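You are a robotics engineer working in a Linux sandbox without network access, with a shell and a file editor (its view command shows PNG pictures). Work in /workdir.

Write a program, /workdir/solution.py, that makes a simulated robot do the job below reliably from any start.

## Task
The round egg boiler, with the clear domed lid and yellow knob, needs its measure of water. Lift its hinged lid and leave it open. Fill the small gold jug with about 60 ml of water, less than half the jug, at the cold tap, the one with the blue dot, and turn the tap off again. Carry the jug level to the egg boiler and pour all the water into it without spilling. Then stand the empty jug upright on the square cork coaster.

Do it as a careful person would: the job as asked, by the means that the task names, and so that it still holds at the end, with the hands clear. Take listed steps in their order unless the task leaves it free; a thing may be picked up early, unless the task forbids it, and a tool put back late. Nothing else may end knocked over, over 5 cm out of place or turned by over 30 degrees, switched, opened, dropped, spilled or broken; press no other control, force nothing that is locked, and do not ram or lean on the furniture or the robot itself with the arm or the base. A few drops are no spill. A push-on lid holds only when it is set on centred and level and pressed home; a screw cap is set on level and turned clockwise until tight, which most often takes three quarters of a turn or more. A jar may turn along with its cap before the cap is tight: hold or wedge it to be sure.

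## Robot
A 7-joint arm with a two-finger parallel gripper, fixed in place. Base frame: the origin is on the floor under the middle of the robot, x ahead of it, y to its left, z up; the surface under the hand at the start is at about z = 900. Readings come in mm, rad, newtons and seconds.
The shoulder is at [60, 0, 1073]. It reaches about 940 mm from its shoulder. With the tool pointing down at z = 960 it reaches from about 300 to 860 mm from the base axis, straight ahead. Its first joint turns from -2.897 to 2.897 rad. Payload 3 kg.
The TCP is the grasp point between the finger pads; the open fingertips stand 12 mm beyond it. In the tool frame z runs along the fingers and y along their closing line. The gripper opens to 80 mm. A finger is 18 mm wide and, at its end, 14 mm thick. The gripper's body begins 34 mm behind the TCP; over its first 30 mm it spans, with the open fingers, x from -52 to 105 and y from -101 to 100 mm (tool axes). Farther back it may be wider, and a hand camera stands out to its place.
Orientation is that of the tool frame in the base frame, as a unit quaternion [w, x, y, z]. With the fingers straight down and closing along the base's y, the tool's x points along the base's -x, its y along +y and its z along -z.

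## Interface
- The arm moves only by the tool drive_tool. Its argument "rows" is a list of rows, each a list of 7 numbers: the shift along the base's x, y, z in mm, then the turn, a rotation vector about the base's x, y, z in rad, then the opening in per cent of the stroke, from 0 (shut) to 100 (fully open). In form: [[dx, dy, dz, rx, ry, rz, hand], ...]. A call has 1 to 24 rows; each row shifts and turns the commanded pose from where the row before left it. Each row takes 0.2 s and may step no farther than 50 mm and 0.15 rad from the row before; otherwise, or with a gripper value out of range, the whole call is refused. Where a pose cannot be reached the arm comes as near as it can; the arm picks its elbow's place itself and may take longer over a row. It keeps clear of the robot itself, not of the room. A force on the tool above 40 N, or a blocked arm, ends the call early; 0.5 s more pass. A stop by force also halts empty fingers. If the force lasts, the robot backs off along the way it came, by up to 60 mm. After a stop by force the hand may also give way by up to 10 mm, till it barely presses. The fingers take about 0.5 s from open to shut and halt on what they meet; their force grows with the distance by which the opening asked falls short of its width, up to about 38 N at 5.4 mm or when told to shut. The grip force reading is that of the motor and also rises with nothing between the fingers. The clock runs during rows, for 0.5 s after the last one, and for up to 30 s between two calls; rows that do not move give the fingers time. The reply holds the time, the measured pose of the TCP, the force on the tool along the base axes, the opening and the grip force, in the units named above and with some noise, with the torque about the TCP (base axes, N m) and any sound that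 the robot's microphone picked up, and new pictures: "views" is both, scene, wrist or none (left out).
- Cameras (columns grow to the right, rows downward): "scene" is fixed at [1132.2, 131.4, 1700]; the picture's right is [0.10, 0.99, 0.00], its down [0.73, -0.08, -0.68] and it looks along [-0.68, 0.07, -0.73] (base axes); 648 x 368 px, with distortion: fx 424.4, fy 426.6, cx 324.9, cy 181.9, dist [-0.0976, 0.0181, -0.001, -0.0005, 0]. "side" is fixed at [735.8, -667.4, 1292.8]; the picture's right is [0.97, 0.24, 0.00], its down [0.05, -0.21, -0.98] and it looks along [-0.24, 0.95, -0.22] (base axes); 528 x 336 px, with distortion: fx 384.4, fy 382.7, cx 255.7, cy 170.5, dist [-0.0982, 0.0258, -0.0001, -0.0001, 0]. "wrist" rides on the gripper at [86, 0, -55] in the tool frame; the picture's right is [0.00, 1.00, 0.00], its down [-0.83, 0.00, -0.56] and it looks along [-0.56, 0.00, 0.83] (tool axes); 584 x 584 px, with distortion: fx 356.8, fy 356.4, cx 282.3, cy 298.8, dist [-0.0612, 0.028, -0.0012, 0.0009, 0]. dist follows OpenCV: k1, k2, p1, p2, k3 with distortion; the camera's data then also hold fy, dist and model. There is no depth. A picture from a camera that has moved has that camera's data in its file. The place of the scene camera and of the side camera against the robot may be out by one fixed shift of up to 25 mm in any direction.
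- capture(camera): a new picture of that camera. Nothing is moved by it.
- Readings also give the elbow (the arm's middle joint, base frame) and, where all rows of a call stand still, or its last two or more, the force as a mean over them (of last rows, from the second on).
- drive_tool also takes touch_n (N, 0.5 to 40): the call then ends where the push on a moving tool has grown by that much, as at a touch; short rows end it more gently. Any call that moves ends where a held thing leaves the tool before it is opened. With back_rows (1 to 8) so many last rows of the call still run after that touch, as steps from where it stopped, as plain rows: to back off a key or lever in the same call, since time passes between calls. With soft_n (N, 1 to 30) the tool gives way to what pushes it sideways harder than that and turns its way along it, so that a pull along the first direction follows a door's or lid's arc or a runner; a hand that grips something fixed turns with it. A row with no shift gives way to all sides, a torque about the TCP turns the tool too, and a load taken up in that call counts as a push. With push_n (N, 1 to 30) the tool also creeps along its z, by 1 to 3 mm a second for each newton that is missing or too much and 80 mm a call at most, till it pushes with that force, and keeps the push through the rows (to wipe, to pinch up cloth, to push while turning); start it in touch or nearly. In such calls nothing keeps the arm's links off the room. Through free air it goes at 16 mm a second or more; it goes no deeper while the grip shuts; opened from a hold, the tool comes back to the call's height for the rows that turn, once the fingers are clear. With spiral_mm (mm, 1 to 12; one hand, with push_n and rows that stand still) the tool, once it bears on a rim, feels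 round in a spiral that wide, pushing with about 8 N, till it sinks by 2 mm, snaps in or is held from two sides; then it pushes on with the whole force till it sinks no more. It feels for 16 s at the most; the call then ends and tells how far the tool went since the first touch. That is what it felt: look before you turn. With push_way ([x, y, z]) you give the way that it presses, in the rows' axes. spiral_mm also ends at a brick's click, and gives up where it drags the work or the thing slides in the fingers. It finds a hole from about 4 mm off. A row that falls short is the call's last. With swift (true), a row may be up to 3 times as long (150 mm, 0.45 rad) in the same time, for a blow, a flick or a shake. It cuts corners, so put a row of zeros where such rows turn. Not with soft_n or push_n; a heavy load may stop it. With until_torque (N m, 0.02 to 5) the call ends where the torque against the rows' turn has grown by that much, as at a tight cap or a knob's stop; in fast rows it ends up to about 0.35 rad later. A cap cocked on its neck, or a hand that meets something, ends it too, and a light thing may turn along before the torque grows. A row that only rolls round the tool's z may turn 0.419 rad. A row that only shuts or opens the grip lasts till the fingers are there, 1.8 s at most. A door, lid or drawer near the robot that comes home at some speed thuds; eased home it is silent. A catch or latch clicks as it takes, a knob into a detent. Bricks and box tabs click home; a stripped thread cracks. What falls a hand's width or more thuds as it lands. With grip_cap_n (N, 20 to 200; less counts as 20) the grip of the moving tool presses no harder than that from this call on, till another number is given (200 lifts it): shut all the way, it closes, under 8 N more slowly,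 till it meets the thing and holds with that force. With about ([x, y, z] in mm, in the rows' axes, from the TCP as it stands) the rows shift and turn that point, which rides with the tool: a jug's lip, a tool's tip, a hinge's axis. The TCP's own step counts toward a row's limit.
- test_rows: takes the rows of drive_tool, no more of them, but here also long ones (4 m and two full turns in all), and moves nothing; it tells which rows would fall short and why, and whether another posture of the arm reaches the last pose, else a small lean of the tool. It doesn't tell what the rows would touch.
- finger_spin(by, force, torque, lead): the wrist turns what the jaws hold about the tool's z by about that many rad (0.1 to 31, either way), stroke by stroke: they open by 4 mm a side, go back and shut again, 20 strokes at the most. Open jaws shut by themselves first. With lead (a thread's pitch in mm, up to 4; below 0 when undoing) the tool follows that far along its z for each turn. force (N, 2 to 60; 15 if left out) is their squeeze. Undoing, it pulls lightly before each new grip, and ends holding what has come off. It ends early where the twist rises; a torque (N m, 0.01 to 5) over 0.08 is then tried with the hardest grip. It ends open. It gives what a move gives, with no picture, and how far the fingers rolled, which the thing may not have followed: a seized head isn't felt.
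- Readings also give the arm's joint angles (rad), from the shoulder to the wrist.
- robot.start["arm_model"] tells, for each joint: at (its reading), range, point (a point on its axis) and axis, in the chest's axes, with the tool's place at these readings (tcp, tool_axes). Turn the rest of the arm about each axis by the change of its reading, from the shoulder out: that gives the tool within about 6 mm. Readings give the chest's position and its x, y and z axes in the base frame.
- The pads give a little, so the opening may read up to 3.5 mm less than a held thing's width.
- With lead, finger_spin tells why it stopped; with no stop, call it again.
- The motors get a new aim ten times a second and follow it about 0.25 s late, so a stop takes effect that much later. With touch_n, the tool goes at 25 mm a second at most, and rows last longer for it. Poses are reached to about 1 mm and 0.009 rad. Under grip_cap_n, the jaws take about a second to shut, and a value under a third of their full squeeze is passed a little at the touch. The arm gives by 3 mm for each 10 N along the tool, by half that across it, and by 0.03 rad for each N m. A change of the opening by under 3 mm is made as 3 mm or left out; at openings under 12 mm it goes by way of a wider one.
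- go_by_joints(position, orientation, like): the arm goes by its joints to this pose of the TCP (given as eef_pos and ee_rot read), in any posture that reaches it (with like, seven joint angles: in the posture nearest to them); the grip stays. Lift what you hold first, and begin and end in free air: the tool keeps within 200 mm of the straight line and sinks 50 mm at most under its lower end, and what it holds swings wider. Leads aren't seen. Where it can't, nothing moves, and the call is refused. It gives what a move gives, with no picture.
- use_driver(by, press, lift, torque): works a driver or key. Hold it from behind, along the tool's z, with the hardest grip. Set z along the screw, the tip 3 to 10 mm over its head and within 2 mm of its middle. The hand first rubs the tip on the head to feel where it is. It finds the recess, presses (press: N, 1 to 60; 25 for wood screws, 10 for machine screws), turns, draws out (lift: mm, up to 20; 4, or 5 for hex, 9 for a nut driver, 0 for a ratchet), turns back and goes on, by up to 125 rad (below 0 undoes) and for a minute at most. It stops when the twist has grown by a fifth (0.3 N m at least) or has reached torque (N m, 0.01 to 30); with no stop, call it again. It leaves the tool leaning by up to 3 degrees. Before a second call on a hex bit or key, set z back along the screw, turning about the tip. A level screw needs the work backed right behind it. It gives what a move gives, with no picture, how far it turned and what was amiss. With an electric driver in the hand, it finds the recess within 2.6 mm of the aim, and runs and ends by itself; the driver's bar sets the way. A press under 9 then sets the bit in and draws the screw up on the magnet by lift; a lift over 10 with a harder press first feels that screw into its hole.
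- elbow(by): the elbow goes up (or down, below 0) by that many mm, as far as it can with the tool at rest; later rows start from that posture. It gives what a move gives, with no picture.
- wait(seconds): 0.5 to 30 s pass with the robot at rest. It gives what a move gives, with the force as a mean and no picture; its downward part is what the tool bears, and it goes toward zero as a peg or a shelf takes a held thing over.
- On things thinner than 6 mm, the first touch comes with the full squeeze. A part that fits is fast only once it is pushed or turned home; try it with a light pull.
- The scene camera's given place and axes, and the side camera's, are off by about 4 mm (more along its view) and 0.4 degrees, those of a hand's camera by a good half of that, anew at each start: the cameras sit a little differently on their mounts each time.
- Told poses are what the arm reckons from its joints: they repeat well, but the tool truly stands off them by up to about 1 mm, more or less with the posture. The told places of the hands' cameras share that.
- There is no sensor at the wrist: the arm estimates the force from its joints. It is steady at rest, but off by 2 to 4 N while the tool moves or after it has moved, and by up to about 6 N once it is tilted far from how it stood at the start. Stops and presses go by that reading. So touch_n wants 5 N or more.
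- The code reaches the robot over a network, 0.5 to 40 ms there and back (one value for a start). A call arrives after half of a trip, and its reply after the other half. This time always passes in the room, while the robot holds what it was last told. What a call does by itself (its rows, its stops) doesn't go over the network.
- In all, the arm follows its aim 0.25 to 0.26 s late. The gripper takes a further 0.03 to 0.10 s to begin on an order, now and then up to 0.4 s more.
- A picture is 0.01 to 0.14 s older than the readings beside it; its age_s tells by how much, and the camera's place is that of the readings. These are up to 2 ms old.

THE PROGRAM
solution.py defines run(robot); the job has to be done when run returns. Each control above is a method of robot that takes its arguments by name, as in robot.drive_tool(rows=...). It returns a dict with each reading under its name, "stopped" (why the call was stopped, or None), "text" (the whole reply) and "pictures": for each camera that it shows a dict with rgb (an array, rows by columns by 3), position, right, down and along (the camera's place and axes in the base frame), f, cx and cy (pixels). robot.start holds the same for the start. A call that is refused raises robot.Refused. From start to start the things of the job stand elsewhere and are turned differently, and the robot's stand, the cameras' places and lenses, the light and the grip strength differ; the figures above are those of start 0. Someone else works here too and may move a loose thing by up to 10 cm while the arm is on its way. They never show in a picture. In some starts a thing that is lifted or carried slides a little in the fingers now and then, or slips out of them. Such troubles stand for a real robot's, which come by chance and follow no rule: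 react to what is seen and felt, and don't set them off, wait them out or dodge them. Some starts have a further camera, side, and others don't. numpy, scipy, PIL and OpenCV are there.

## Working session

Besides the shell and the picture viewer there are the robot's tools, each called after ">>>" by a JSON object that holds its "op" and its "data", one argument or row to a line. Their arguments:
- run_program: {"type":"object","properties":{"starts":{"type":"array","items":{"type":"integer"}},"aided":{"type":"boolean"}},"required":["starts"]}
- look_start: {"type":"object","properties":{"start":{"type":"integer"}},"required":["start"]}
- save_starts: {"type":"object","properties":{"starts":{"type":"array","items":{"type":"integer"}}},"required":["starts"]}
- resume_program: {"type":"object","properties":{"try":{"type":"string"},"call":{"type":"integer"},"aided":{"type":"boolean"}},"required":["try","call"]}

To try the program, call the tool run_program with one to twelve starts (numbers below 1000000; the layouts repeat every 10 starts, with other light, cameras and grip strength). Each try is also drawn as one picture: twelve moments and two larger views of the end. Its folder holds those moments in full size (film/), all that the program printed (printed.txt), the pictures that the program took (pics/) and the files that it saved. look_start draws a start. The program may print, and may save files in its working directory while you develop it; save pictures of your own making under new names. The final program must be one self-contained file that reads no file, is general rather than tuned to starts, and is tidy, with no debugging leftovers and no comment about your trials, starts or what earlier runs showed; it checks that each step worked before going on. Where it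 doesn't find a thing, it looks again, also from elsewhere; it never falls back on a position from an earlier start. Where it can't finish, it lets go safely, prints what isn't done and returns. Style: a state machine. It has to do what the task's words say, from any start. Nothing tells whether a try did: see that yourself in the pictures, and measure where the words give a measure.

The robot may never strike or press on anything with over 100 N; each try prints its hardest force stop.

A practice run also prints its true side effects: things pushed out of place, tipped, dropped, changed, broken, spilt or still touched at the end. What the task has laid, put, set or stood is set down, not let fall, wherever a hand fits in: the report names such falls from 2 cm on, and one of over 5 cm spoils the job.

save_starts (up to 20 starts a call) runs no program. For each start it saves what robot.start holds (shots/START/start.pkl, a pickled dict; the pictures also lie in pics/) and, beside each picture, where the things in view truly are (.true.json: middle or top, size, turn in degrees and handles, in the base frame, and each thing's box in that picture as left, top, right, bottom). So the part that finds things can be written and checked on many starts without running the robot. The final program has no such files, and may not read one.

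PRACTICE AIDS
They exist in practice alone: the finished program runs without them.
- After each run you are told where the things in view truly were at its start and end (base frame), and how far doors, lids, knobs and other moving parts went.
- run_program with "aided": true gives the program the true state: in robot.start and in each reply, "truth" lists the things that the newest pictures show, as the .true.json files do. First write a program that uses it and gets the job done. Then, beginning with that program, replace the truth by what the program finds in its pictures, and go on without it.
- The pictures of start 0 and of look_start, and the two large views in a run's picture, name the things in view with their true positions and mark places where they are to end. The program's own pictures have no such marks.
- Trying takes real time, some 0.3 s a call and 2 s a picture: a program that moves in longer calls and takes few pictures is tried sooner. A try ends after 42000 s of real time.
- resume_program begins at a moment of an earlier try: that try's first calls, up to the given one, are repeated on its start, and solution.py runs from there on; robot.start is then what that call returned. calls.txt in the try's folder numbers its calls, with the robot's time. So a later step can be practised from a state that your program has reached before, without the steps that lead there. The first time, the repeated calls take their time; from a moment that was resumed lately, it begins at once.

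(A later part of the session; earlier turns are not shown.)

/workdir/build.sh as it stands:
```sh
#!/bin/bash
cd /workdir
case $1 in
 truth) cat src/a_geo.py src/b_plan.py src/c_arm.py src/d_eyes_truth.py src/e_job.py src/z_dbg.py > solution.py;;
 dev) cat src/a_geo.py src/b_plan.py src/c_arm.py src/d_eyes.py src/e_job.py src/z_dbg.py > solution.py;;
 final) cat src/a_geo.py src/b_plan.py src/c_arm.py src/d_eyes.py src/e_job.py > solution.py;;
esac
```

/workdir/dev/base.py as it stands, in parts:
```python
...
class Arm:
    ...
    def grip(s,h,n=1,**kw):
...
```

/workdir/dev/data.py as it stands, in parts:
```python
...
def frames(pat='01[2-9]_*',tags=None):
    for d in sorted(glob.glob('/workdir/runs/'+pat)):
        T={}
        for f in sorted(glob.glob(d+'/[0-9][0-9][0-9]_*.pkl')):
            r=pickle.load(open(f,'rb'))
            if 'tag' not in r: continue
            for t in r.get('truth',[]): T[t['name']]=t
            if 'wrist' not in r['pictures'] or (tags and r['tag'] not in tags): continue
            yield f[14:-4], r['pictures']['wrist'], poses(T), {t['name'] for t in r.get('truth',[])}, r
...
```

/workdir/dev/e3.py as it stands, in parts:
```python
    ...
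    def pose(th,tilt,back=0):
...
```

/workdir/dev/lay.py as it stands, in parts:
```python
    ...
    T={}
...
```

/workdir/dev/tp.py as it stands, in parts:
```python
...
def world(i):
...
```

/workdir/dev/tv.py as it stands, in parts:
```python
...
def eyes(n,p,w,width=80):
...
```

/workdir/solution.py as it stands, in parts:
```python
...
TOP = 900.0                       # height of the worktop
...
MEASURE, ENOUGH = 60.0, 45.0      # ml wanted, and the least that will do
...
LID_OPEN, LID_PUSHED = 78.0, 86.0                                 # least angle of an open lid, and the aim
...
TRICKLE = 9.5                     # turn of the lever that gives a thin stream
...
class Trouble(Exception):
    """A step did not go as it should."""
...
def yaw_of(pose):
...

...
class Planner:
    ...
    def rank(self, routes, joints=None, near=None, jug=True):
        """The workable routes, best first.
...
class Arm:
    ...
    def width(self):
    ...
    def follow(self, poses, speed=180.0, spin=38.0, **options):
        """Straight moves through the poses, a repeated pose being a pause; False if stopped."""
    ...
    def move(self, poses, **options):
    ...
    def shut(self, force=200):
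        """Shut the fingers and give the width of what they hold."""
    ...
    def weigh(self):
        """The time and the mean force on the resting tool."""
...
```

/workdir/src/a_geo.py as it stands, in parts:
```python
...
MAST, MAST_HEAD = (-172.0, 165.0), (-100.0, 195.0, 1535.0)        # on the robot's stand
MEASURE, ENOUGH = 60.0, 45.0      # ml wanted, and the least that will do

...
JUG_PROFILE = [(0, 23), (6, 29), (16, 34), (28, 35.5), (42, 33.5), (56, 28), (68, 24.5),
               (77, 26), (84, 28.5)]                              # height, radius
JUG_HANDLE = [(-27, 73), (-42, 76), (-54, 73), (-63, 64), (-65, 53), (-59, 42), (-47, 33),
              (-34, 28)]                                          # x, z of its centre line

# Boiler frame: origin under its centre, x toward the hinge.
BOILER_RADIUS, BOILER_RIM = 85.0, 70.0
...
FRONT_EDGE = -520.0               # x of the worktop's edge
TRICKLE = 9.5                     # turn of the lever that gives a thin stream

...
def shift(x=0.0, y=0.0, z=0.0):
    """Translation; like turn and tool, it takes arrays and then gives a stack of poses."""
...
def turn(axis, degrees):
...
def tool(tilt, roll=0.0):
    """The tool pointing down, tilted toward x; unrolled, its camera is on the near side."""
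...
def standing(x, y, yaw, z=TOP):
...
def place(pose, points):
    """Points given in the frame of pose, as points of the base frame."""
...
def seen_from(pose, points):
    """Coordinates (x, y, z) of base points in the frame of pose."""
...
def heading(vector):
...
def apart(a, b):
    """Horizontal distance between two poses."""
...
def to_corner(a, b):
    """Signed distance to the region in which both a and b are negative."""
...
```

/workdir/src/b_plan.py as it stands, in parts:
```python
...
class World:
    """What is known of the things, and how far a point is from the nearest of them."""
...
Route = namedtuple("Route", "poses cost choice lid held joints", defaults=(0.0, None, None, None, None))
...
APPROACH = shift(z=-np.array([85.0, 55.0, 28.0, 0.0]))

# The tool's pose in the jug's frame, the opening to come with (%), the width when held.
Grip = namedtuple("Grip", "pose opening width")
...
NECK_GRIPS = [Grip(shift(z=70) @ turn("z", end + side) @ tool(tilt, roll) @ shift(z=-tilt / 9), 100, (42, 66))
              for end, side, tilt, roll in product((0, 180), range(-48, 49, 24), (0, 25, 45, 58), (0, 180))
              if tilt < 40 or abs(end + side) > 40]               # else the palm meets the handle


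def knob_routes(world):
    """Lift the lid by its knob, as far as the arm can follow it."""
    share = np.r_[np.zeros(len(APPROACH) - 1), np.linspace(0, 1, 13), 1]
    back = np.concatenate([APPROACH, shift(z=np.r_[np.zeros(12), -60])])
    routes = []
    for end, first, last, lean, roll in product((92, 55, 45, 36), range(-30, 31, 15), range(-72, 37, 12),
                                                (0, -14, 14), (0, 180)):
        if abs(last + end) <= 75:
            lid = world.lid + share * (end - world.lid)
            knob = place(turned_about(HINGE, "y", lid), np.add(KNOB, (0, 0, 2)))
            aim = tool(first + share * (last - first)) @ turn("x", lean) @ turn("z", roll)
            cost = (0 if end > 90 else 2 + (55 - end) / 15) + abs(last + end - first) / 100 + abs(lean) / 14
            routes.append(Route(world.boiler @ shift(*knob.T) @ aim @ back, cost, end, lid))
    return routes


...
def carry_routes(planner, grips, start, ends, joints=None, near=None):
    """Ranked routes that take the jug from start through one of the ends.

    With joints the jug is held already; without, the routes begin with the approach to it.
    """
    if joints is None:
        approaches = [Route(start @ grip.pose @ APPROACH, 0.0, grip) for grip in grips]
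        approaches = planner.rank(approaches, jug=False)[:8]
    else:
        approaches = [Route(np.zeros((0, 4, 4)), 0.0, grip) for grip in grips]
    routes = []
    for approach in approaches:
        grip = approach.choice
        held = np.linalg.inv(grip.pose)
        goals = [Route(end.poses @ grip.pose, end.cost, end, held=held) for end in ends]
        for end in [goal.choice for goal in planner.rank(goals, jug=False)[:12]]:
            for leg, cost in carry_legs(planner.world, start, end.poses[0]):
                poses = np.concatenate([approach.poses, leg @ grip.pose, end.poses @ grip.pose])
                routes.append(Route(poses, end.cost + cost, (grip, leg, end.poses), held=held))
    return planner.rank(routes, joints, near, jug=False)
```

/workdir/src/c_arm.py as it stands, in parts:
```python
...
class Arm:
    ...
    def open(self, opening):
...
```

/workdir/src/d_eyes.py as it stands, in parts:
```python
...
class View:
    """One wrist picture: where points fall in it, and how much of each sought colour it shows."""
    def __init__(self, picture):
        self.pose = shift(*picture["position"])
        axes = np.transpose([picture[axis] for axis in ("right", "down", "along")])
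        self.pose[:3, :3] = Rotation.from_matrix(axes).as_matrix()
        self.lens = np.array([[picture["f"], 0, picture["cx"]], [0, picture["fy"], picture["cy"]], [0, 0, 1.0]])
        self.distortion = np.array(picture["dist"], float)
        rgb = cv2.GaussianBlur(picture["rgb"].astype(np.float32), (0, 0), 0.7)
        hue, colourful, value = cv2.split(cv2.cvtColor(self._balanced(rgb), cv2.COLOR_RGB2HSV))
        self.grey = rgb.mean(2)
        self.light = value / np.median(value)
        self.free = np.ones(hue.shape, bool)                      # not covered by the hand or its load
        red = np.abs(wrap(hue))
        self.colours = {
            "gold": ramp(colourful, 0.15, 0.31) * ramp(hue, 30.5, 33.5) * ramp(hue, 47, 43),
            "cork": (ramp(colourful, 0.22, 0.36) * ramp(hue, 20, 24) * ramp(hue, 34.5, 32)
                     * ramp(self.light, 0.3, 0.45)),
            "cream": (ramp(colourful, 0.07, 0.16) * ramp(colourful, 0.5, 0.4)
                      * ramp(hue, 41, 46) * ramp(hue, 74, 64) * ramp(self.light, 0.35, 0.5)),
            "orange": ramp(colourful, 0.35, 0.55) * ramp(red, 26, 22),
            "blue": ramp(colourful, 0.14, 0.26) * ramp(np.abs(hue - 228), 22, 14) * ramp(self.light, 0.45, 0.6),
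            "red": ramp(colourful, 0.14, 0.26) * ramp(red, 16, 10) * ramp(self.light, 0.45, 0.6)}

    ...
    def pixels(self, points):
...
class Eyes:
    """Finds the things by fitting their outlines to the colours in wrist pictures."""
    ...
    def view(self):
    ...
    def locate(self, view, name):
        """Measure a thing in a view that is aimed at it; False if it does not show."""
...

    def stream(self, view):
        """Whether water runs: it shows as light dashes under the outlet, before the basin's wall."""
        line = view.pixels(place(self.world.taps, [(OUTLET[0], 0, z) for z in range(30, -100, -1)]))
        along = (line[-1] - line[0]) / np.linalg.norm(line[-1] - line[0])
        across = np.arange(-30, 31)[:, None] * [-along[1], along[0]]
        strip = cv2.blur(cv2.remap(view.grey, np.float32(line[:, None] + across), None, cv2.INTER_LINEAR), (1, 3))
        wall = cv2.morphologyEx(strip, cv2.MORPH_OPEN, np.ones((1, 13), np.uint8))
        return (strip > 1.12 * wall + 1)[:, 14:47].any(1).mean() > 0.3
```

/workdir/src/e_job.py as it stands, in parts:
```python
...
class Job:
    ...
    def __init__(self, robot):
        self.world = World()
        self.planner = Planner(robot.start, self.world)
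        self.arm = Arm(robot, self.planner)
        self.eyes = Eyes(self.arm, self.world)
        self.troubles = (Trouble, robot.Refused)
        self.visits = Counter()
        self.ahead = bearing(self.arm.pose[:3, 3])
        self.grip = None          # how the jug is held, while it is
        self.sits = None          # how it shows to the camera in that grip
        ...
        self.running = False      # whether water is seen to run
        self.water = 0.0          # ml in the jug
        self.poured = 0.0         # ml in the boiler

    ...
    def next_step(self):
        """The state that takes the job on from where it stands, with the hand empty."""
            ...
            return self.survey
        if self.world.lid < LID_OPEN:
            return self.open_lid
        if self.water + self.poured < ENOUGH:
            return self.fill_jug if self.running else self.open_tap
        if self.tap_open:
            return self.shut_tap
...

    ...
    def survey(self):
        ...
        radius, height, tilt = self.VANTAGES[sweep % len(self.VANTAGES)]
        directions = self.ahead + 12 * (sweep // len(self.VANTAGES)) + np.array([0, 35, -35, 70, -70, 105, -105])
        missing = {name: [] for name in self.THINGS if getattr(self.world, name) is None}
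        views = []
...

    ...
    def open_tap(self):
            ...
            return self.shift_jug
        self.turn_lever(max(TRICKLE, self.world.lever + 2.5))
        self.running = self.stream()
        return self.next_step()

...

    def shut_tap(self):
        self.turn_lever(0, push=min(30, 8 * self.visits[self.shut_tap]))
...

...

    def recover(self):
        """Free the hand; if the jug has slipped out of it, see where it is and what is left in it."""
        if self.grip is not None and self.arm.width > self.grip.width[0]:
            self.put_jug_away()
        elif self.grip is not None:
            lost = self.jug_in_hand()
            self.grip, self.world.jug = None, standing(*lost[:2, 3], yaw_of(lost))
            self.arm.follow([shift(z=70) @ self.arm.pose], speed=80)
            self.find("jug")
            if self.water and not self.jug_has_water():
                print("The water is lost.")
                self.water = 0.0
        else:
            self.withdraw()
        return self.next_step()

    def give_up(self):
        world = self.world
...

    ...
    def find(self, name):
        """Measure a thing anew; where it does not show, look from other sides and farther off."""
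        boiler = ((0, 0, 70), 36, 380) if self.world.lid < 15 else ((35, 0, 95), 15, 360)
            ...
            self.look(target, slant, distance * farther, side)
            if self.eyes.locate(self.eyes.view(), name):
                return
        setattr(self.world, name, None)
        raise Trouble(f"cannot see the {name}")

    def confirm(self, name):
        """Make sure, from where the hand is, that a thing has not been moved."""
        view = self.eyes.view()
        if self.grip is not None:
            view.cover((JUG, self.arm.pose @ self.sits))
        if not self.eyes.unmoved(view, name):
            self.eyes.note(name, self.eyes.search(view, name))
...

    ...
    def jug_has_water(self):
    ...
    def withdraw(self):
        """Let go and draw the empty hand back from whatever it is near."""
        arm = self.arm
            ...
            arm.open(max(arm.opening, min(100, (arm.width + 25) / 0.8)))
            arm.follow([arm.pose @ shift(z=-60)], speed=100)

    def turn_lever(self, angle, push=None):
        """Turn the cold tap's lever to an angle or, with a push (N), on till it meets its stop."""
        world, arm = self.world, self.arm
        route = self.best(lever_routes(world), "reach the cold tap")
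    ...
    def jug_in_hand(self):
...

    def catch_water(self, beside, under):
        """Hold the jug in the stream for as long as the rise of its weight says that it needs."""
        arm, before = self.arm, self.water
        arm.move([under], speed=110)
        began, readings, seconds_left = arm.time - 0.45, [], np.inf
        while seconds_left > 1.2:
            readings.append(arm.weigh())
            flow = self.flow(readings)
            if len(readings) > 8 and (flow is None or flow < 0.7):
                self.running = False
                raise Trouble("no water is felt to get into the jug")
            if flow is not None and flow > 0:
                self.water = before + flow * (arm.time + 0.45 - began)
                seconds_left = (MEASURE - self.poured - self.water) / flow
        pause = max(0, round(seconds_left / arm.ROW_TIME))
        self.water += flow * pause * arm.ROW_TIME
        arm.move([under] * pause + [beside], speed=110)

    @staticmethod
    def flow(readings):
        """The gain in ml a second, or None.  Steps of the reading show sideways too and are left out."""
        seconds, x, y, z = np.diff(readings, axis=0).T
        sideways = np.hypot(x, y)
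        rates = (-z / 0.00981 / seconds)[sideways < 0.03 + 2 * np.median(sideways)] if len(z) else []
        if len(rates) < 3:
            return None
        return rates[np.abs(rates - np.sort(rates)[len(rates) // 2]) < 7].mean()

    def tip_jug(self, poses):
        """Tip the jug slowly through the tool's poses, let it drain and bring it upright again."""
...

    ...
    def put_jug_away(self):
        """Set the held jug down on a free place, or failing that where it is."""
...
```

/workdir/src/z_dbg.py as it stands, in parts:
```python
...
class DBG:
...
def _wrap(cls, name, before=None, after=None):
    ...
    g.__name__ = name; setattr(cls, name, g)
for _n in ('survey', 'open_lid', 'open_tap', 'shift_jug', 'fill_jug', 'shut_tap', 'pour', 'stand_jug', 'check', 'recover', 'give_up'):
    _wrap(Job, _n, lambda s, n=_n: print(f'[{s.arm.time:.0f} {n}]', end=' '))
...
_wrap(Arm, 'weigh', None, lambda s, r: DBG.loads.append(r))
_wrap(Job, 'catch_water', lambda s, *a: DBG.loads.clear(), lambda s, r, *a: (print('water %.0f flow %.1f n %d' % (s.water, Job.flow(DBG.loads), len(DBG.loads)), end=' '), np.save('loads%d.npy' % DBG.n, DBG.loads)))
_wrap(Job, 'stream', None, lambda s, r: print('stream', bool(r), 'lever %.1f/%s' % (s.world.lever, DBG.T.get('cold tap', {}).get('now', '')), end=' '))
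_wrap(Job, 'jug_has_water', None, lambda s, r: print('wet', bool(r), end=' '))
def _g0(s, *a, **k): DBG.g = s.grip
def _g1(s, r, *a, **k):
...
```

View /workdir/dev/m.png

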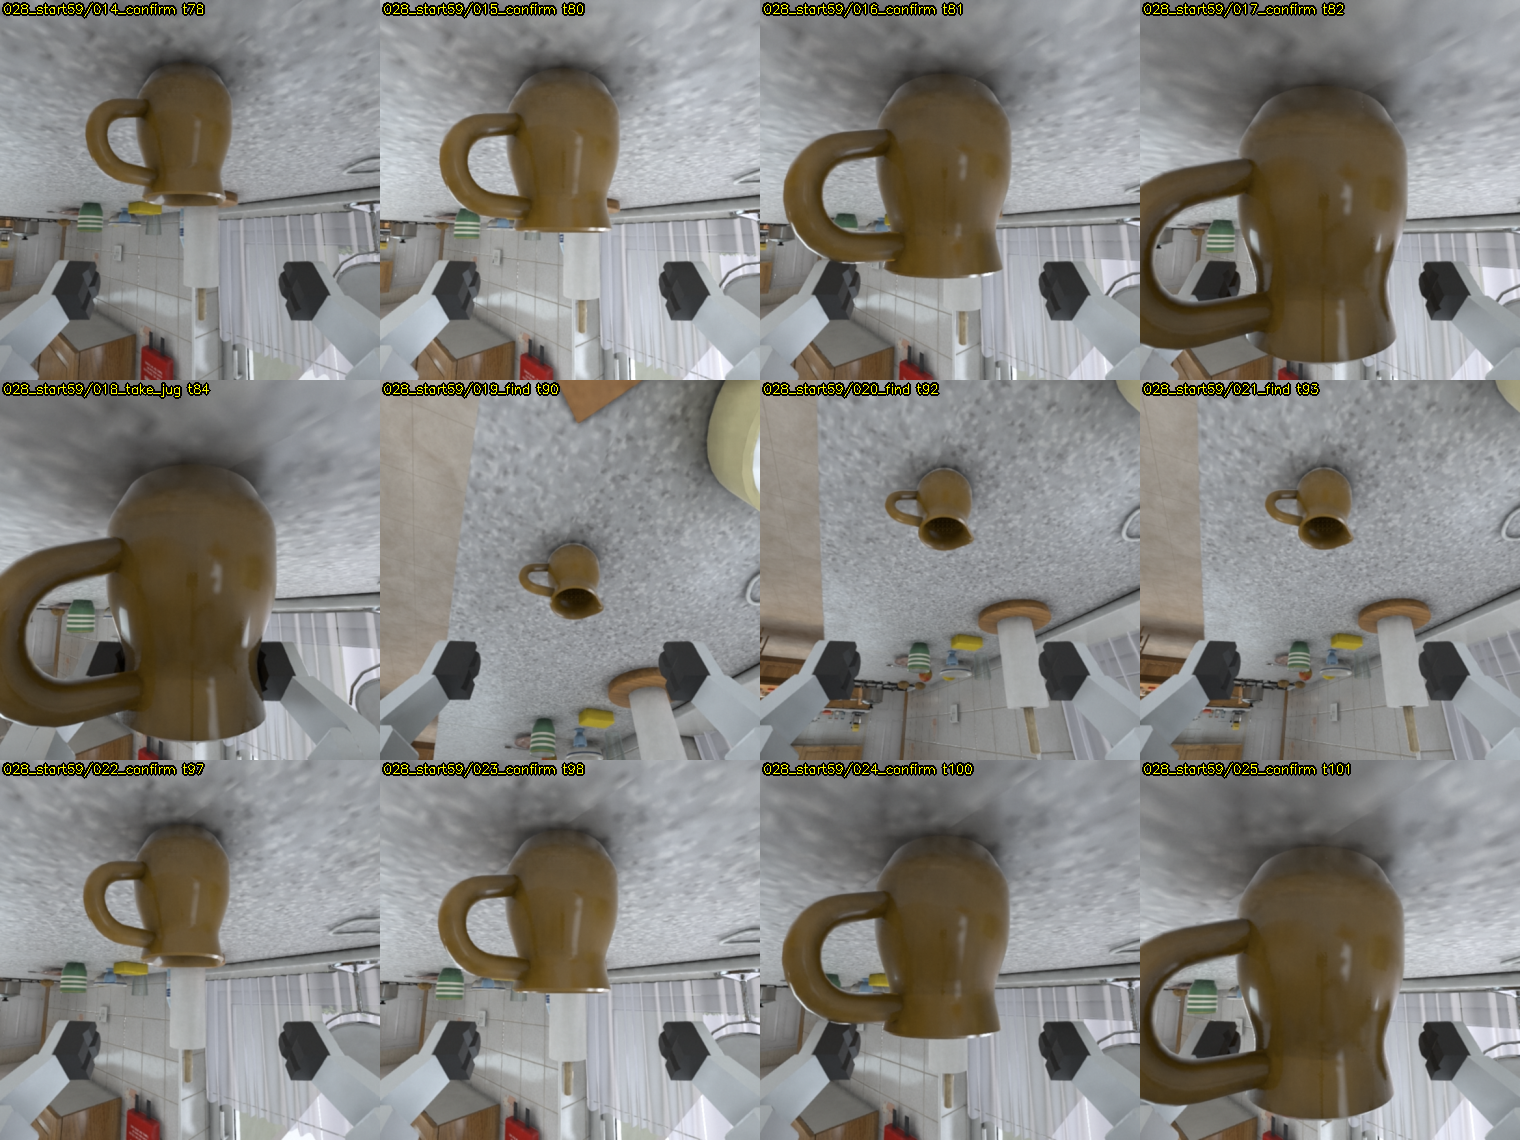

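```bash
cd /workdir && cat > dev/tn.py <<'EOF'
exec(open('/workdir/dev/data.py').read()+open('/workdir/src/c_arm.py').read()+open('/workdir/src/d_eyes.py').read())
par=[p for p in product((0,180),range(-48,49,24),(0,25,45,58),(0,180)) if p[2]<40 or abs(p[0]+p[1])>40]
hp=np.array([(x,0,z) for x,z in JUG_HANDLE],float); hp=np.vstack([np.linspace(a,b,8) for a,b in zip(hp,hp[1:])])
def gap(pose,w):
    x,y,z=seen_from(pose,hp); y=np.abs(y)-w/2
    half=np.interp(z,[-34,-12,13],[14,10,9]); inner=np.interp(z,[-34,-12,13],[6,0,0]); outer=np.interp(z,[-34,-12,13],[45,18,14])
    d=to_corner(to_corner(np.abs(x)-half,np.maximum(inner-y,y-outer)),np.maximum(z-12,-34-z))
    palm=to_corner(np.maximum(-52-x,x-33),z+34)
    return d.min()-5.8,palm.min()-5.8
if __name__=='__main__':
  for p,g in zip(par,NECK_GRIPS):
    if p[3]==0 and p[1]>=0: print(p,'finger gap shut %.0f, mid %.0f, open %.0f; palm %.0f'%(gap(g.pose,50)[0],gap(g.pose,65)[0],gap(g.pose,80)[0],gap(g.pose,80)[1]))
  for pat in ('020_*','027_*','028_*'):
    fr=list(frames(pat))
    for i,(name,pic,w,seen,r) in enumerate(fr):
        if r['tag']=='take_jug' and r['width']>30:
            G=fr[i+1][4]['grip']; k=None if G is None else int(np.argmin([np.abs(g.pose-G).sum() for g in NECK_GRIPS]))
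            print(name,'w',r['width'],k is not None and par[k])
EOF
python3 dev/tn.py
```

```text
(0, 0, 0, 0) finger gap shut 25, mid 31, open 38; palm 23
(0, 0, 25, 0) finger gap shut 22, mid 29, open 36; palm 8
(0, 24, 0, 0) finger gap shut 15, mid 20, open 27; palm 23
(0, 24, 25, 0) finger gap shut 12, mid 18, open 25; palm 9
(0, 48, 0, 0) finger gap shut 4, mid 9, open 14; palm 22
(0, 48, 25, 0) finger gap shut 1, mid 6, open 10; palm 13
(0, 48, 45, 0) finger gap shut -3, mid -0, open 5; palm 6
(0, 48, 58, 0) finger gap shut -8, mid -5, open -0; palm 2
(180, 0, 0, 0) finger gap shut 25, mid 31, open 38; palm 22
(180, 0, 25, 0) finger gap shut 24, mid 31, open 38; palm 40
(180, 0, 45, 0) finger gap shut 24, mid 30, open 37; palm 50
(180, 0, 58, 0) finger gap shut 25, mid 31, open 38; palm 56
(180, 24, 0, 0) finger gap shut 15, mid 20, open 27; palm 22
(180, 24, 25, 0) finger gap shut 14, mid 20, open 27; palm 39
(180, 24, 45, 0) finger gap shut 14, mid 20, open 26; palm 49
(180, 24, 58, 0) finger gap shut 15, mid 21, open 27; palm 54
(180, 48, 0, 0) finger gap shut 4, mid 9, open 14; palm 22
(180, 48, 25, 0) finger gap shut 4, mid 9, open 14; palm 36
(180, 48, 45, 0) finger gap shut 3, mid 8, open 13; palm 44
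(180, 48, 58, 0) finger gap shut 4, mid 9, open 14; palm 48
020_start30/016_take_jug w 54.9 (180, -48, 0, 180)
027_start40/017_take_jug w 54.2 (180, -48, 0, 180)
027_start49/016_take_jug w 54.8 (0, -48, 45, 0)
028_start50/018_take_jug w 54.0 (180, -48, 0, 180)
028_start59/018_take_jug w 54.8 False
028_start59/026_take_jug w 55.0 (0, -48, 45, 0)
```

```bash
cd /workdir && python3 - <<'EOF'
__name__='x'
exec(open('/workdir/dev/tn.py').read())
for side in (36,39,42,45,48):
  for tilt in (40,45,50,58):
    g=shift(z=70)@turn('z',side)@tool(tilt,0)@shift(z=-tilt/9)
    print(side,tilt,'shut %.1f open %.1f palm %.1f'%(gap(g,54.5)[0],gap(g,80)[0],gap(g,80)[1]))
EOF
cat dev/t8.py; sed -n 1,60p dev/tp.py
```

```text
36 40 shut 5.4 open 14.9 palm 2.3
36 45 shut 3.8 open 13.7 palm 0.2
36 50 shut 2.0 open 12.2 palm -1.6
36 58 shut -0.6 open 9.6 palm -5.4
39 40 shut 3.7 open 12.7 palm 3.4
39 45 shut 2.0 open 11.3 palm 1.4
39 50 shut 0.0 open 9.8 palm -0.3
39 58 shut -2.7 open 7.0 palm -3.7
42 40 shut 2.1 open 10.5 palm 4.6
42 45 shut 0.4 open 9.1 palm 2.7
42 50 shut -1.7 open 7.4 palm 1.1
42 58 shut -4.6 open 4.4 palm -1.9
45 40 shut 0.6 open 8.3 palm 5.8
45 45 shut -1.1 open 6.8 palm 4.1
45 50 shut -3.1 open 5.1 palm 2.6
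45 58 shut -6.1 open 2.0 palm 0.0
48 40 shut -0.8 open 6.1 palm 7.1
48 45 shut -2.4 open 4.6 palm 5.5
48 50 shut -4.3 open 2.9 palm 4.1
48 58 shut -7.4 open -0.3 palm 2.1
exec(open('/workdir/dev/tp.py').read().split("if __name__")[0])
rng=np.random.default_rng(int(sys.argv[1]))
for i in map(int,sys.argv[2:]):
    st=pickle.load(open(f'/workdir/shots/{i}/start.pkl','rb')); w=world(i); w.lid=92; P=Planner(st,w); j0=w.jug; o=[]
    for k in range(10):
        while True:
            a=rng.uniform(0,6.28); d=rng.uniform(40,100); w.jug=shift(d*np.cos(a),d*np.sin(a))@j0@turn('z',rng.uniform(-20,20))
            if apart(w.jug,w.boiler)>135 and apart(w.jug,w.coaster)>95 and seen_from(w.taps,w.jug[:3,3])[0]>-480: break
        if carry_routes(P,HANDLE_GRIPS,w.jug,fill_ends(w)): o.append('H'); continue
        t=time.time(); r=carry_routes(P,NECK_GRIPS,w.jug,parking_ends(w))
        o.append('N' if r else 'X(r%d y%d b%d)'%(np.linalg.norm(w.jug[:2,3]-SHOULDER),wrap(yaw_of(w.jug)-bearing(w.jug[:3,3])),apart(w.jug,w.boiler)))
    print(i,'r0 %d'%np.linalg.norm(j0[:2,3]-SHOULDER),'yaw %d'%wrap(yaw_of(j0)-bearing(j0[:3,3])),*o,flush=True)
import sys,time,pickle; sys.path.insert(0,'/workdir/dev')
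import numpy as np
exec(open('/workdir/src/a_geo.py').read()+open('/workdir/src/b_plan.py').read())
from lay import truth
np.set_printoptions(precision=2,suppress=True,linewidth=200)
TAPS={0:(648,506,45),1:(100,816,90),2:(100,816,90),3:(716,-300,0),4:(507,790,45),5:(50,766,90),6:(295,861,45),7:(436,720,45),8:(150,766,90),9:(766,-350,0)}
def world(i):
    T=truth(i); w=World(); j=T['gilt cream jug']; l=T['egg boiler lid']; c=T['cork coaster']
    y=j['yaw']+180; w.jug=standing(j['centre'][0],j['centre'][1],y)@shift(17.5)
    w.boiler=standing(*l['centre'][:2],heading(np.subtract(l['pivot'],l['centre']))); w.coaster=standing(*c['centre'][:2],c['yaw'])
    w.taps=standing(*TAPS[i%10]); return w
def gd(g): 
    z=g.pose[:3,2]; return 'tilt%d roll%d side%d'%(round(np.degrees(np.arccos(-z[2]))),0 if g.pose[2,0]<=1e-6 else 180,heading(z))
if __name__=='__main__':
  for i in map(int,sys.argv[1:]):
    st=pickle.load(open(f'/workdir/shots/{i}/start.pkl','rb')); w=world(i); P=Planner(st,w); print('=== L',i,'in tap frame: boiler',seen_from(w.taps,w.boiler[:3,3])[:2].round(),'jug',seen_from(w.taps,w.jug[:3,3])[:2].round(),'coaster',seen_from(w.taps,w.coaster[:3,3])[:2].round())
    t=time.time(); r=P.rank(knob_routes(w)); o=['knob',len(r),r and (round(r[0].cost,1),r[0].choice)]
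    if r and r[0].choice<90:
        w.lid=r[0].choice; r=P.rank(push_routes(w)); o+=['push',len(r),r and round(r[0].cost,1)]
    w.lid=91
    r=P.rank(lever_routes(w)); o+=['lever',len(r),r and round(r[0].cost,1)]
    r=carry_routes(P,HANDLE_GRIPS,w.jug,fill_ends(w)); o+=['fill',len(r),r and (round(r[0].cost,1),gd(r[0].choice[0]))]
    if not r:
        r=carry_routes(P,NECK_GRIPS,w.jug,parking_ends(w)); o+=['neck',len(r),r and (round(r[0].cost,1),gd(r[0].choice[0]))]
        if not r: print(*o); continue
        w.jug=r[0].choice[2][-1]; r=carry_routes(P,HANDLE_GRIPS,w.jug,fill_ends(w)); o+=['fill',len(r),r and (round(r[0].cost,1),gd(r[0].choice[0]))]
    q=r[0].joints[None]
    for p in r[0].poses: q=P.model.reach(q,p[None],3)[0]
    g,_,e=r[0].choice; q=P.model.reach(q,(e[0]@g.pose)[None],6)[0]
    r=carry_routes(P,[g],e[0],parking_ends(w),q[0]); w.jug=r[0].choice[2][-1]; o+=['park',len(r),round(r[0].cost,1),seen_from(w.taps,w.jug[:3,3])[:2]]
    r=carry_routes(P,HANDLE_GRIPS,w.jug,pour_ends(w)); o+=['pour',len(r),r and (round(r[0].cost,1),gd(r[0].choice[0]),r[0].choice[1][1,2,3])]
    print(*o,round(time.time()-t,1))
```

```bash
cd /workdir && python3 - <<'EOF'
p='src/a_geo.py'; s=open(p).read()
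s=s.replace("MEASURE, ENOUGH = 60.0, 45.0 ","MEASURE, ENOUGH = 60.0, 52.0 ").replace("TRICKLE = 9.5 ","TRICKLE = 8.3 ")
s=s.replace('''(-34, 28)]                                          # x, z of its centre line
''','''(-34, 28)]                                          # x, z of its centre line
JUG_WALL, JUG_BOTTOM = 2.0, 3.0
''')
open(p,'w').write(s)
p='src/b_plan.py'; s=open(p).read()
s=s.replace('''product((0, 180), range(-48, 49, 24), (0, 25, 45, 58), (0, 180))
              if tilt < 40 or abs(end + side) > 40]               # else the palm meets the handle''','''product((0, 180), (-45, -22, 0, 22, 45), (0, 25, 45, 58), (0, 180))
              if end or tilt <= max(25, abs(side))]               # else the hand meets the handle''')
open(p,'w').write(s)
p='src/d_eyes.py'; s=open(p).read()
s=s.replace('''    def stream(self, view):''','''    def water_amount(self, view):
        """The ml in the standing jug, by where light water meets the dark far wall; None if it does not."""
        jug, step = self.world.jug, 0.25
        heights = np.arange(JUG_BOTTOM, 40, step)
        radii = np.interp(heights, *np.transpose(JUG_PROFILE)) - JUG_WALL
        away = heading(jug[:3, 3] - view.pose[:3, 3]) + np.arange(-20, 21, 2)
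        wall = view.pixels(place(standing(*jug[:2, 3], away, jug[2, 3]), np.c_[radii, 0 * radii, heights]))
        shade = np.median(cv2.remap(view.grey, np.float32(wall), None, cv2.INTER_LINEAR), 0)
        below, above = shade[:-12], shade[12:]
        edge = np.argmax(below - above)
        if below[edge] < 1.35 * above[edge] + 4:
            return None
        return float(np.pi * (radii[:edge + 6] ** 2).sum() * step / 1000)

    def stream(self, view):''')
open(p,'w').write(s)
EOF
cat > dev/tl2.py <<'EOF'
exec(open('/workdir/dev/data.py').read()+open('/workdir/src/c_arm.py').read()+open('/workdir/src/d_eyes.py').read().replace("        if below[edge] < 1.35","        global INFO; INFO=(below[edge],above[edge],heights[edge+6])\n        if below[edge] < 1.35"))
for d in sorted(sum([glob.glob('/workdir/runs/'+a) for a in sys.argv[1:]],[])):
    fr=list(frames(d[14:])); o=[]
    for i,(name,pic,w,seen,r) in enumerate(fr[:-1]):
        J=fr[i+1][4]['world']['jug']; J0=r['world']['jug']
        if r['tag']=='find' and J is not None and J0 is not None and not np.array_equal(J,J0):
            e=Eyes.__new__(Eyes); e.world=World(); e.world.jug=J; v=View(pic); a=e.water_amount(v)
            sl=np.degrees(np.arctan2(apart(J,v.pose),v.pose[2,3]-940))
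            o.append('%s s%d:%s(%d/%d h%d)'%(name.split('/')[1][:3],sl,a and round(a),*INFO))
    print(d[14:],*o)
EOF
python3 dev/tl2.py '020_*' '027_*' '028_*'
```

```text
020_start30 010 s19:None(11/11 h10) 011 s20:None(10/10 h9) 020 s20:None(9/9 h7) 045 s20:None(10/10 h4) 047 s20:None(11/11 h4)
020_start31 010 s19:None(11/11 h9)
020_start33 012 s19:None(23/20 h31) 028 s19:None(23/19 h31) 046 s20:None(54/46 h28) 059 s19:None(12/9 h4)
020_start35 010 s20:None(11/11 h9) 032 s20:None(30/30 h28) 050 s20:None(61/47 h35) 063 s20:None(14/13 h4)
020_start37 012 s20:None(12/12 h4) 028 s20:None(12/12 h4) 046 s20:78(65/45 h29) 059 s20:None(13/11 h4)
020_start38 012 s30:3(43/7 h4) 031 s30:3(43/8 h4) 049 s19:None(75/54 h29) 062 s19:7(79/15 h6)
027_start40 011 s20:None(12/10 h4) 012 s19:None(12/10 h4) 021 s20:None(11/11 h9) 023 s20:None(10/10 h9) 039 s20:60(60/35 h24) 052 s20:None(46/44 h38)
027_start41 010 s20:None(10/10 h7) 012 s20:None(11/10 h6) 028 s19:61(62/32 h24) 041 s19:46(48/27 h19)
027_start42 009 s20:None(13/13 h7) 012 s19:None(10/9 h5) 028 s19:49(63/34 h20) 041 s20:None(41/29 h20)
027_start43 011 s20:None(13/14 h7) 013 s19:None(11/11 h7) 029 s19:None(51/36 h26) 042 s19:None(11/9 h4)
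027_start44 030 s19:None(10/10 h4) 032 s19:None(14/14 h10) 048 s20:61(56/33 h24) 061 s20:None(12/10 h4)
027_start45 009 s20:None(12/9 h4) 011 s19:None(14/12 h4) 027 s20:59(69/35 h23) 040 s19:None(52/36 h24)
027_start46 020 s20:None(12/11 h4) 022 s20:None(12/11 h4)
027_start47 011 s20:None(7/7 h10) 013 s20:None(7/7 h10) 029 s20:56(65/26 h23) 044 s19:None(8/7 h4)
027_start48 011 s30:3(33/10 h4) 013 s29:None(14/9 h4) 029 s20:52(67/40 h21) 042 s19:None(11/10 h12)
027_start49 010 s40:54(75/19 h22) 011 s40:52(87/18 h21) 020 s30:22(26/9 h12) 022 s29:23(26/10 h12) 038 s30:46(73/20 h20) 051 s19:None(8/7 h6)
028_start50 012 s20:None(9/8 h4) 013 s20:None(10/10 h6) 022 s19:None(10/9 h4) 024 s20:None(23/23 h22) 040 s19:57(57/30 h23) 053 s19:None(14/11 h4)
028_start51 010 s20:None(13/9 h4) 012 s20:None(15/12 h4) 028 s20:56(73/33 h22) 041 s19:None(64/54 h28)
028_start52 009 s20:None(11/11 h10) 011 s20:None(11/11 h9) 027 s20:57(60/32 h23) 040 s19:None(89/78 h38)
028_start53 010 s20:None(10/10 h7) 012 s20:None(10/9 h9) 028 s20:45(50/27 h19) 041 s19:None(9/8 h12)
028_start54 010 s20:None(12/8 h4) 012 s20:None(11/11 h4) 028 s20:50(54/27 h21) 041 s19:None(13/8 h4)
028_start55 010 s20:None(10/10 h6) 012 s19:None(10/10 h10) 028 s20:42(50/26 h18) 041 s20:None(12/11 h4)
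028_start56 019 s20:None(9/9 h8) 021 s20:None(11/10 h4) 037 s20:55(54/30 h22) 050 s19:None(10/10 h9)
028_start57 026 s20:None(19/11 h4) 028 s19:None(21/14 h4) 044 s20:55(71/42 h22) 057 s19:None(19/16 h4)
028_start58 010 s29:None(16/10 h4) 012 s29:3(25/9 h4) 015 s29:None(18/11 h4) 031 s20:62(65/34 h24) 044 s19:None(12/12 h11)
028_start59 012 s40:56(79/26 h22) 013 s39:56(76/23 h22) 019 s41:63(73/22 h25) 020 s39:51(73/21 h21) 021 s39:52(79/25 h21) 030 s29:22(30/15 h12) 032 s29:23(27/13 h12) 048 s30:56(55/23 h22) 061 s20:None(33/25 h26)
028_start64 010 s20:None(9/9 h4) 012 s19:None(11/11 h11) 028 s19:50(60/32 h21) 041 s19:None(11/9 h5)
028_start66 017 s19:None(71/62 h38) 019 s19:None(69/62 h38) 035 s19:50(67/34 h21) 048 s19:None(16/11 h4)
```

```bash
cd /workdir && (OMP_NUM_THREADS=1 python3 dev/t8.py 1 0 9 8 > dev/o1.txt 2>&1 &); OMP_NUM_THREADS=1 python3 dev/tp.py 0 9 3;  OMP_NUM_THREADS=1 python3 dev/t8.py 2 9 0; sleep 20; cat dev/o1.txt
```

```text
=== L 0 in tap frame: boiler [-173. -293.] jug [-314. -465.] coaster [-441. -201.]
knob 126 (np.float64(4.4), 45) push 35 1.0 lever 21 1.1 fill 0 [] neck 872 (np.float64(3.8), 'tilt0 roll0 side135') fill 55 (np.float64(3.4), 'tilt32 roll0 side0') park 87 4.0 [-410. -350.] pour 202 (np.float64(6.2), 'tilt32 roll0 side0', np.float64(995.0)) 12.0
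=== L 9 in tap frame: boiler [-239. -218.] jug [-378. -463.] coaster [-433. -246.]
knob 28 (np.float64(4.7), 36) push 21 2.6 lever 16 1.1 fill 0 [] neck 84 (np.float64(5.1), 'tilt45 roll0 side-44') fill 67 (np.float64(3.3), 'tilt32 roll0 side0') park 58 5.5 [-410. -400.] pour 254 (np.float64(5.6), 'tilt45 roll0 side0', np.float64(995.0)) 4.2
=== L 3 in tap frame: boiler [-151. -283.] jug [-441. -394.] coaster [-458. -227.]
knob 11 (np.float64(5.3), 36) push 18 2.7 lever 20 1.1 fill 123 (np.float64(3.0), 'tilt32 roll0 side0') park 94 4.2 [-410. -350.] pour 251 (np.float64(6.1), 'tilt45 roll0 side0', np.float64(995.0)) 4.2
9 r0 876 yaw 68 N N H N H X(r923 y81 b377) H N H N
0 r0 696 yaw 121 X(r723 y121 b141) N N H N H N H H N
0 r0 696 yaw 121 H N N N H H N N N N
9 r0 876 yaw 68 N X(r951 y86 b344) N N N N H X(r927 y81 b320) N X(r965 y66 b325)
8 r0 807 yaw 48 H H H H H N H H H H
```

```bash
cd /workdir && python3 - <<'EOF'
p='src/b_plan.py'; s=open(p).read()
a=s.index("# The tool's pose in the jug's frame, the opening"); b=s.index("def knob_routes")
s=s[:a]+'''# The tool's pose in the jug's frame, the opening to come with (%), the width when held, a cost.
Grip = namedtuple("Grip", "pose opening width cost")
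HANDLE_GRIPS = [Grip(shift(x, 0, z) @ tool(tilt, roll), 50, (7, 17), 0.0)
                for (x, z, tilt), roll in product([(-47, 72, 15), (-50, 71, 32), (-52, 70, 45)], (0, 180))]
NECK_GRIPS = [Grip(shift(z=70) @ turn("z", end + side) @ tool(tilt, roll) @ shift(z=-tilt / 9), 100, (42, 66),
                   0.0 if end else (tilt / 35) ** 2)              # leaning over the handle leaves little room
              for end, side, tilt, roll in product((0, 180), range(-46, 47, 23), (0, 25, 45, 58), (0, 180))
              if tilt < 40 or abs(end + side) > 40]


'''+s[b:]
s=s.replace("approaches = [Route(start @ grip.pose @ APPROACH, 0.0, grip) for grip in grips]","approaches = [Route(start @ grip.pose @ APPROACH, grip.cost, grip) for grip in grips]")
s=s.replace("routes.append(Route(poses, end.cost + cost, (grip, leg, end.poses), held=held))","routes.append(Route(poses, grip.cost + end.cost + cost, (grip, leg, end.poses), held=held))")
open(p,'w').write(s)
p='src/d_eyes.py'; s=open(p).read()
s=s.replace('''        self.light = value / np.median(value)
''','''        self.light = value / np.median(value)
        self.pale = self.light * (1 - colourful)
''')
s=s.replace("cv2.remap(view.grey, np.float32(wall)","cv2.remap(view.pale, np.float32(wall)")
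s=s.replace("if below[edge] < 1.35 * above[edge] + 4:","if below[edge] < 1.35 * above[edge]:")
open(p,'w').write(s)
EOF
sed -i 's/INFO=(below\[edge\],above\[edge\],heights\[edge+6\])/INFO=(100*below[edge],100*above[edge],100*np.median(shade[:edge+1]),heights[edge+6])/; s/(%d\/%d h%d)/(%d\/%d m%d h%d)/' dev/tl2.py; (OMP_NUM_THREADS=1 python3 dev/t8.py 1 0 9 9 > dev/o1.txt 2>&1 &); python3 dev/tl2.py '020_*' '027_*' '028_*'; sleep 100; cat dev/o1.txt
```

```text
020_start30 010 s19:17(1/0 m1 h10) 011 s20:19(1/0 m1 h11) 020 s20:None(2/2 m1 h24) 045 s20:None(2/2 m1 h24) 047 s20:None(3/2 m1 h19)
020_start31 010 s19:14(1/0 m1 h9)
020_start33 012 s19:88(3/1 m1 h32) 028 s19:88(2/1 m2 h32) 046 s20:75(32/23 m36 h28) 059 s19:3(1/0 m1 h4)
020_start35 010 s20:21(1/0 m1 h11) 032 s20:19(1/0 m1 h11) 050 s20:100(34/22 m45 h35) 063 s20:23(2/1 m2 h12)
020_start37 012 s20:22(1/1 m1 h12) 028 s20:21(1/0 m1 h12) 046 s20:82(31/15 m44 h30) 059 s20:3(1/0 m1 h4)
020_start38 012 s30:3(12/0 m12 h4) 031 s30:3(10/0 m10 h4) 049 s19:78(39/24 m46 h29) 062 s19:7(38/3 m36 h6)
027_start40 011 s20:3(1/0 m1 h4) 012 s19:3(1/0 m1 h4) 021 s20:None(2/2 m1 h24) 023 s20:15(1/0 m0 h9) 039 s20:62(30/10 m42 h24) 052 s20:None(17/13 m3 h38)
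027_start41 010 s20:None(2/2 m1 h25) 012 s20:8(1/0 m1 h7) 028 s19:62(35/10 m41 h24) 041 s19:45(24/7 m1 h19)
027_start42 009 s20:None(3/2 m1 h20) 012 s19:None(2/2 m1 h20) 028 s19:51(31/9 m41 h21) 041 s20:49(15/7 m1 h20)
027_start43 011 s20:None(1/1 m1 h12) 013 s19:None(1/1 m1 h12) 029 s19:68(28/12 m36 h26) 042 s19:26(3/1 m1 h13)
027_start44 030 s19:19(1/0 m1 h11) 032 s19:19(1/1 m1 h11) 048 s20:60(32/13 m39 h24) 061 s20:None(8/7 m1 h28)
027_start45 009 s20:None(3/3 m1 h24) 011 s19:None(1/0 m1 h7) 027 s20:59(38/12 m44 h23) 040 s19:61(24/12 m2 h24)
027_start46 020 s20:None(3/3 m1 h24) 022 s20:None(1/1 m1 h12)
027_start47 011 s20:18(0/0 m0 h10) 013 s20:13(0/0 m0 h9) 029 s20:57(38/9 m48 h23) 044 s19:22(1/0 m1 h12)
027_start48 011 s30:3(6/1 m6 h4) 013 s29:68(2/1 m1 h26) 029 s20:53(34/15 m41 h22) 042 s19:21(1/0 m1 h12)
027_start49 010 s40:53(30/4 m35 h22) 011 s40:52(30/2 m37 h21) 020 s30:22(18/3 m5 h12) 022 s29:23(18/3 m5 h12) 038 s30:46(43/8 m48 h20) 051 s19:8(1/0 m1 h7)
028_start50 012 s20:3(1/0 m1 h4) 013 s20:17(1/0 m1 h10) 022 s19:13(1/0 m0 h9) 024 s20:None(2/2 m1 h24) 040 s19:57(32/11 m40 h23) 053 s19:3(1/1 m1 h4)
028_start51 010 s20:3(1/0 m1 h4) 012 s20:3(1/0 m1 h4) 028 s20:56(41/12 m46 h22) 041 s19:None(36/29 m2 h28)
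028_start52 009 s20:None(3/2 m1 h26) 011 s20:19(1/0 m1 h11) 027 s20:57(35/13 m44 h23) 040 s19:None(47/38 m26 h38)
028_start53 010 s20:9(1/0 m1 h7) 012 s20:None(2/2 m1 h21) 028 s20:45(29/8 m35 h19) 041 s19:23(1/0 m1 h12)
028_start54 010 s20:3(2/1 m2 h4) 012 s20:67(3/2 m1 h26) 028 s20:49(34/12 m40 h20) 041 s19:3(2/1 m2 h4)
028_start55 010 s20:7(1/1 m1 h6) 012 s19:19(1/0 m0 h11) 028 s20:42(32/11 m41 h18) 041 s20:None(1/1 m1 h9)
028_start56 019 s20:None(2/2 m1 h23) 021 s20:16(1/0 m0 h10) 037 s20:55(33/13 m42 h22) 050 s19:14(1/0 m0 h9)
028_start57 026 s20:3(2/0 m2 h4) 028 s19:3(2/1 m2 h4) 044 s20:56(36/14 m46 h23) 057 s19:None(13/12 m3 h38)
028_start58 010 s29:22(2/1 m1 h12) 012 s29:3(3/0 m3 h4) 015 s29:23(6/1 m1 h12) 031 s20:62(35/11 m43 h24) 044 s19:21(1/1 m1 h12)
028_start59 012 s40:56(28/4 m34 h23) 013 s39:55(26/4 m34 h22) 019 s41:63(26/3 m33 h25) 020 s39:51(29/3 m36 h21) 021 s39:52(29/3 m35 h21) 030 s29:22(17/3 m7 h12) 032 s29:23(15/3 m6 h12) 048 s30:56(34/9 m41 h22) 061 s20:69(14/5 m1 h26)
028_start64 010 s20:None(3/2 m1 h25) 012 s19:21(1/0 m0 h11) 028 s19:50(34/12 m41 h21) 041 s19:None(2/2 m0 h27)
028_start66 017 s19:None(16/12 m4 h38) 019 s19:None(16/13 m3 h38) 035 s19:49(36/12 m41 h20) 048 s19:94(9/5 m2 h33)
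0 r0 696 yaw 121 H N N N H H N N N N
9 r0 876 yaw 68 N X(r951 y86 b344) N N N N H X(r927 y81 b320) N X(r965 y66 b325)
9 r0 876 yaw 68 N X(r953 y63 b367) N N N N X(r969 y74 b340) H N H
```

```bash
cd /workdir && python3 - <<'EOF'
p='src/d_eyes.py'; s=open(p).read()
s=s.replace('''        if below[edge] < 1.35 * above[edge]:
            return None''','''        steep = apart(jug, view.pose) < 0.65 * (view.pose[2, 3] - jug[2, 3] - heights[-1])
        if not steep or np.median(shade[:edge + 1]) < 0.25 or below[edge] < 1.6 * above[edge]:
            return None''')
open(p,'w').write(s)

p='src/e_job.py'; s=open(p).read()
s=s.replace('''        self.water = 0.0          # ml in the jug
''','''        self.flow = None          # ml a second, once weighed at this setting of the tap
        self.water = 0.0          # ml in the jug
        self.gauged = True        # whether that amount has been seen since it last changed
''')
s=s.replace('''        if self.world.lid < LID_OPEN:
            return self.open_lid
        if self.water + self.poured < ENOUGH:''','''        if self.world.lid < LID_OPEN:
            return self.open_lid
        if not self.gauged:
            return self.gauge
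        if self.water + self.poured < ENOUGH:''')
s=s.replace("self.ahead + 12 * (sweep // len(self.VANTAGES)) + np.array","self.ahead + 14 * sweep % 35 + np.array")
s=s.replace('''        self.turn_lever(max(TRICKLE, self.world.lever + 2.5))
        self.running = self.stream()
''','''        self.turn_lever(max(TRICKLE, self.world.lever + 2.5))
        self.running, self.flow = self.stream(), None
''')
s=s.replace('''    def shut_tap(self):''','''    def gauge(self):
        """See how much water the standing jug holds; the weighed amount counts as far as it agrees."""
        seen = self.eyes.water_amount(self.find("jug"))
        if seen is not None:
            self.water = float(np.clip(self.water, seen - 4, seen + 4))
        elif not self.jug_has_water():
            self.water = 0.0
        self.gauged = True
        return self.next_step()

    def shut_tap(self):''')
a=s.index("    def recover(self):"); b=s.index("    def give_up")
s=s[:a]+'''    def recover(self):
        """Free the hand; if the jug has slipped out of it, have it looked at where it fell."""
        if self.grip is None:
            self.withdraw()
        elif self.arm.shut() > self.grip.width[0]:
            self.put_jug_away()
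        else:
            lost, opening = self.jug_in_hand(), self.grip.opening
            self.grip, self.gauged, self.world.jug = None, False, standing(*lost[:2, 3], yaw_of(lost))
            self.arm.open(opening)
            self.arm.follow([shift(z=70) @ self.arm.pose], speed=80)
        return self.next_step()

'''+s[b:]
s=s.replace('''        """Measure a thing anew; where it does not show, look from other sides and farther off."""''','''        """Measure a thing anew and give the view; if need be, look from other sides and farther off."""''')
s=s.replace('''            if self.eyes.locate(self.eyes.view(), name):
                return
''','''            view = self.eyes.view()
            if self.eyes.locate(view, name):
                return view
''')
s=s.replace('''        """Let go and draw the empty hand back from whatever it is near."""''','''        """Let go, draw the empty hand back from whatever it is near, and raise it if it is low."""''')
s=s.replace('''            arm.follow([arm.pose @ shift(z=-60)], speed=100)
''','''            arm.follow([arm.pose @ shift(z=-60)], speed=100)
        raised = Route(shift(z=[30, 60]) @ arm.pose)
        if arm.pose[2, 3] < TOP + 300 and self.planner.rank([raised], arm.joints):
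            arm.follow(raised.poses, speed=100)
''')
a=s.index("    def catch_water"); b=s.index("    def tip_jug")
s=s[:a]+'''    def catch_water(self, beside, under):
        """Hold the jug in the stream for as long as the rise of its weight says that it needs."""
        arm, wanted = self.arm, MEASURE - self.poured - self.water
        self.gauged = False
        arm.move([under], speed=110)
        began, readings = arm.time - 0.9, []                      # it also fills on its way in and out
        while self.flow is None or wanted / self.flow > arm.time - began + 1.2:
            readings.append(arm.weigh())
            gain = self.gain(readings)
            if gain is None and len(readings) > 8:
                self.running = False
                raise Trouble("no water is felt to get into the jug")
            self.flow = gain or self.flow
        pause = max(0, round((wanted / self.flow - arm.time + began) / arm.ROW_TIME))
        self.water += self.flow * (arm.time - began + pause * arm.ROW_TIME)
        arm.move([under] * pause + [beside], speed=110)

    @staticmethod
    def gain(readings):
        """The ml gained a second, if any.  Steps of the reading show sideways too and are left out."""
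        if len(readings) < 5:
            return None
        seconds, x, y, z = np.diff(readings, axis=0).T
        sideways = np.hypot(x, y)
        rates = (-z / 0.00981 / seconds)[sideways < 0.03 + 2 * np.median(sideways)]
        rate = rates[np.abs(rates - np.sort(rates)[len(rates) // 2]) < 7].mean()
        return rate if rate > 0.7 else None

'''+s[b:]
open(p,'w').write(s)
p='src/z_dbg.py'; s=open(p).read()
s=s.replace("'fill_jug', 'shut_tap'","'fill_jug', 'gauge', 'shut_tap'").replace("Job.flow(DBG.loads)","s.flow")
s=s.replace("def _g0(","_wrap(Eyes, 'water_amount', None, lambda s, r, v: print('seen', r and round(r), end=' '))\ndef _g0(")
open(p,'w').write(s)
EOF
sed -i 's/"        if below\[edge\] < 1.35","        global INFO/"        steep =","        global INFO/; s/\\n        if below\[edge\] < 1.35"/\\n        steep ="/' dev/tl2.py; python3 dev/tl2.py '020_*' '027_*' '028_*' | sed 's/ [0-9]* s[0-9]*:None([^)]*)/ -/g'; ./build.sh dev; python3 -c "import solution"; python3 -m pyflakes solution.py 2>&1 | head
```

```text
020_start30 - - - - -
020_start31 -
020_start33 - - - -
020_start35 - - - -
020_start37 - - 046 s20:82(31/15 m44 h30) -
020_start38 - - - 062 s19:7(38/3 m36 h6)
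027_start40 - - - - 039 s20:62(30/10 m42 h24) -
027_start41 - - 028 s19:62(35/10 m41 h24) -
027_start42 - - 028 s19:51(31/9 m41 h21) -
027_start43 - - 029 s19:68(28/12 m36 h26) -
027_start44 - - 048 s20:60(32/13 m39 h24) -
027_start45 - - 027 s20:59(38/12 m44 h23) -
027_start46 - -
027_start47 - - 029 s20:57(38/9 m48 h23) -
027_start48 - - 029 s20:53(34/15 m41 h22) -
027_start49 - - - - 038 s30:46(43/8 m48 h20) -
028_start50 - - - - 040 s19:57(32/11 m40 h23) -
028_start51 - - 028 s20:56(41/12 m46 h22) -
028_start52 - - 027 s20:57(35/13 m44 h23) -
028_start53 - - 028 s20:45(29/8 m35 h19) -
028_start54 - - 028 s20:49(34/12 m40 h20) -
028_start55 - - 028 s20:42(32/11 m41 h18) -
028_start56 - - 037 s20:55(33/13 m42 h22) -
028_start57 - - 044 s20:56(36/14 m46 h23) -
028_start58 - - - 031 s20:62(35/11 m43 h24) -
028_start59 - - - - - - - 048 s30:56(34/9 m41 h22) -
028_start64 - - 028 s19:50(34/12 m41 h21) -
028_start66 - - 035 s19:49(36/12 m41 h20) -
python3.13: No module named pyflakes
```

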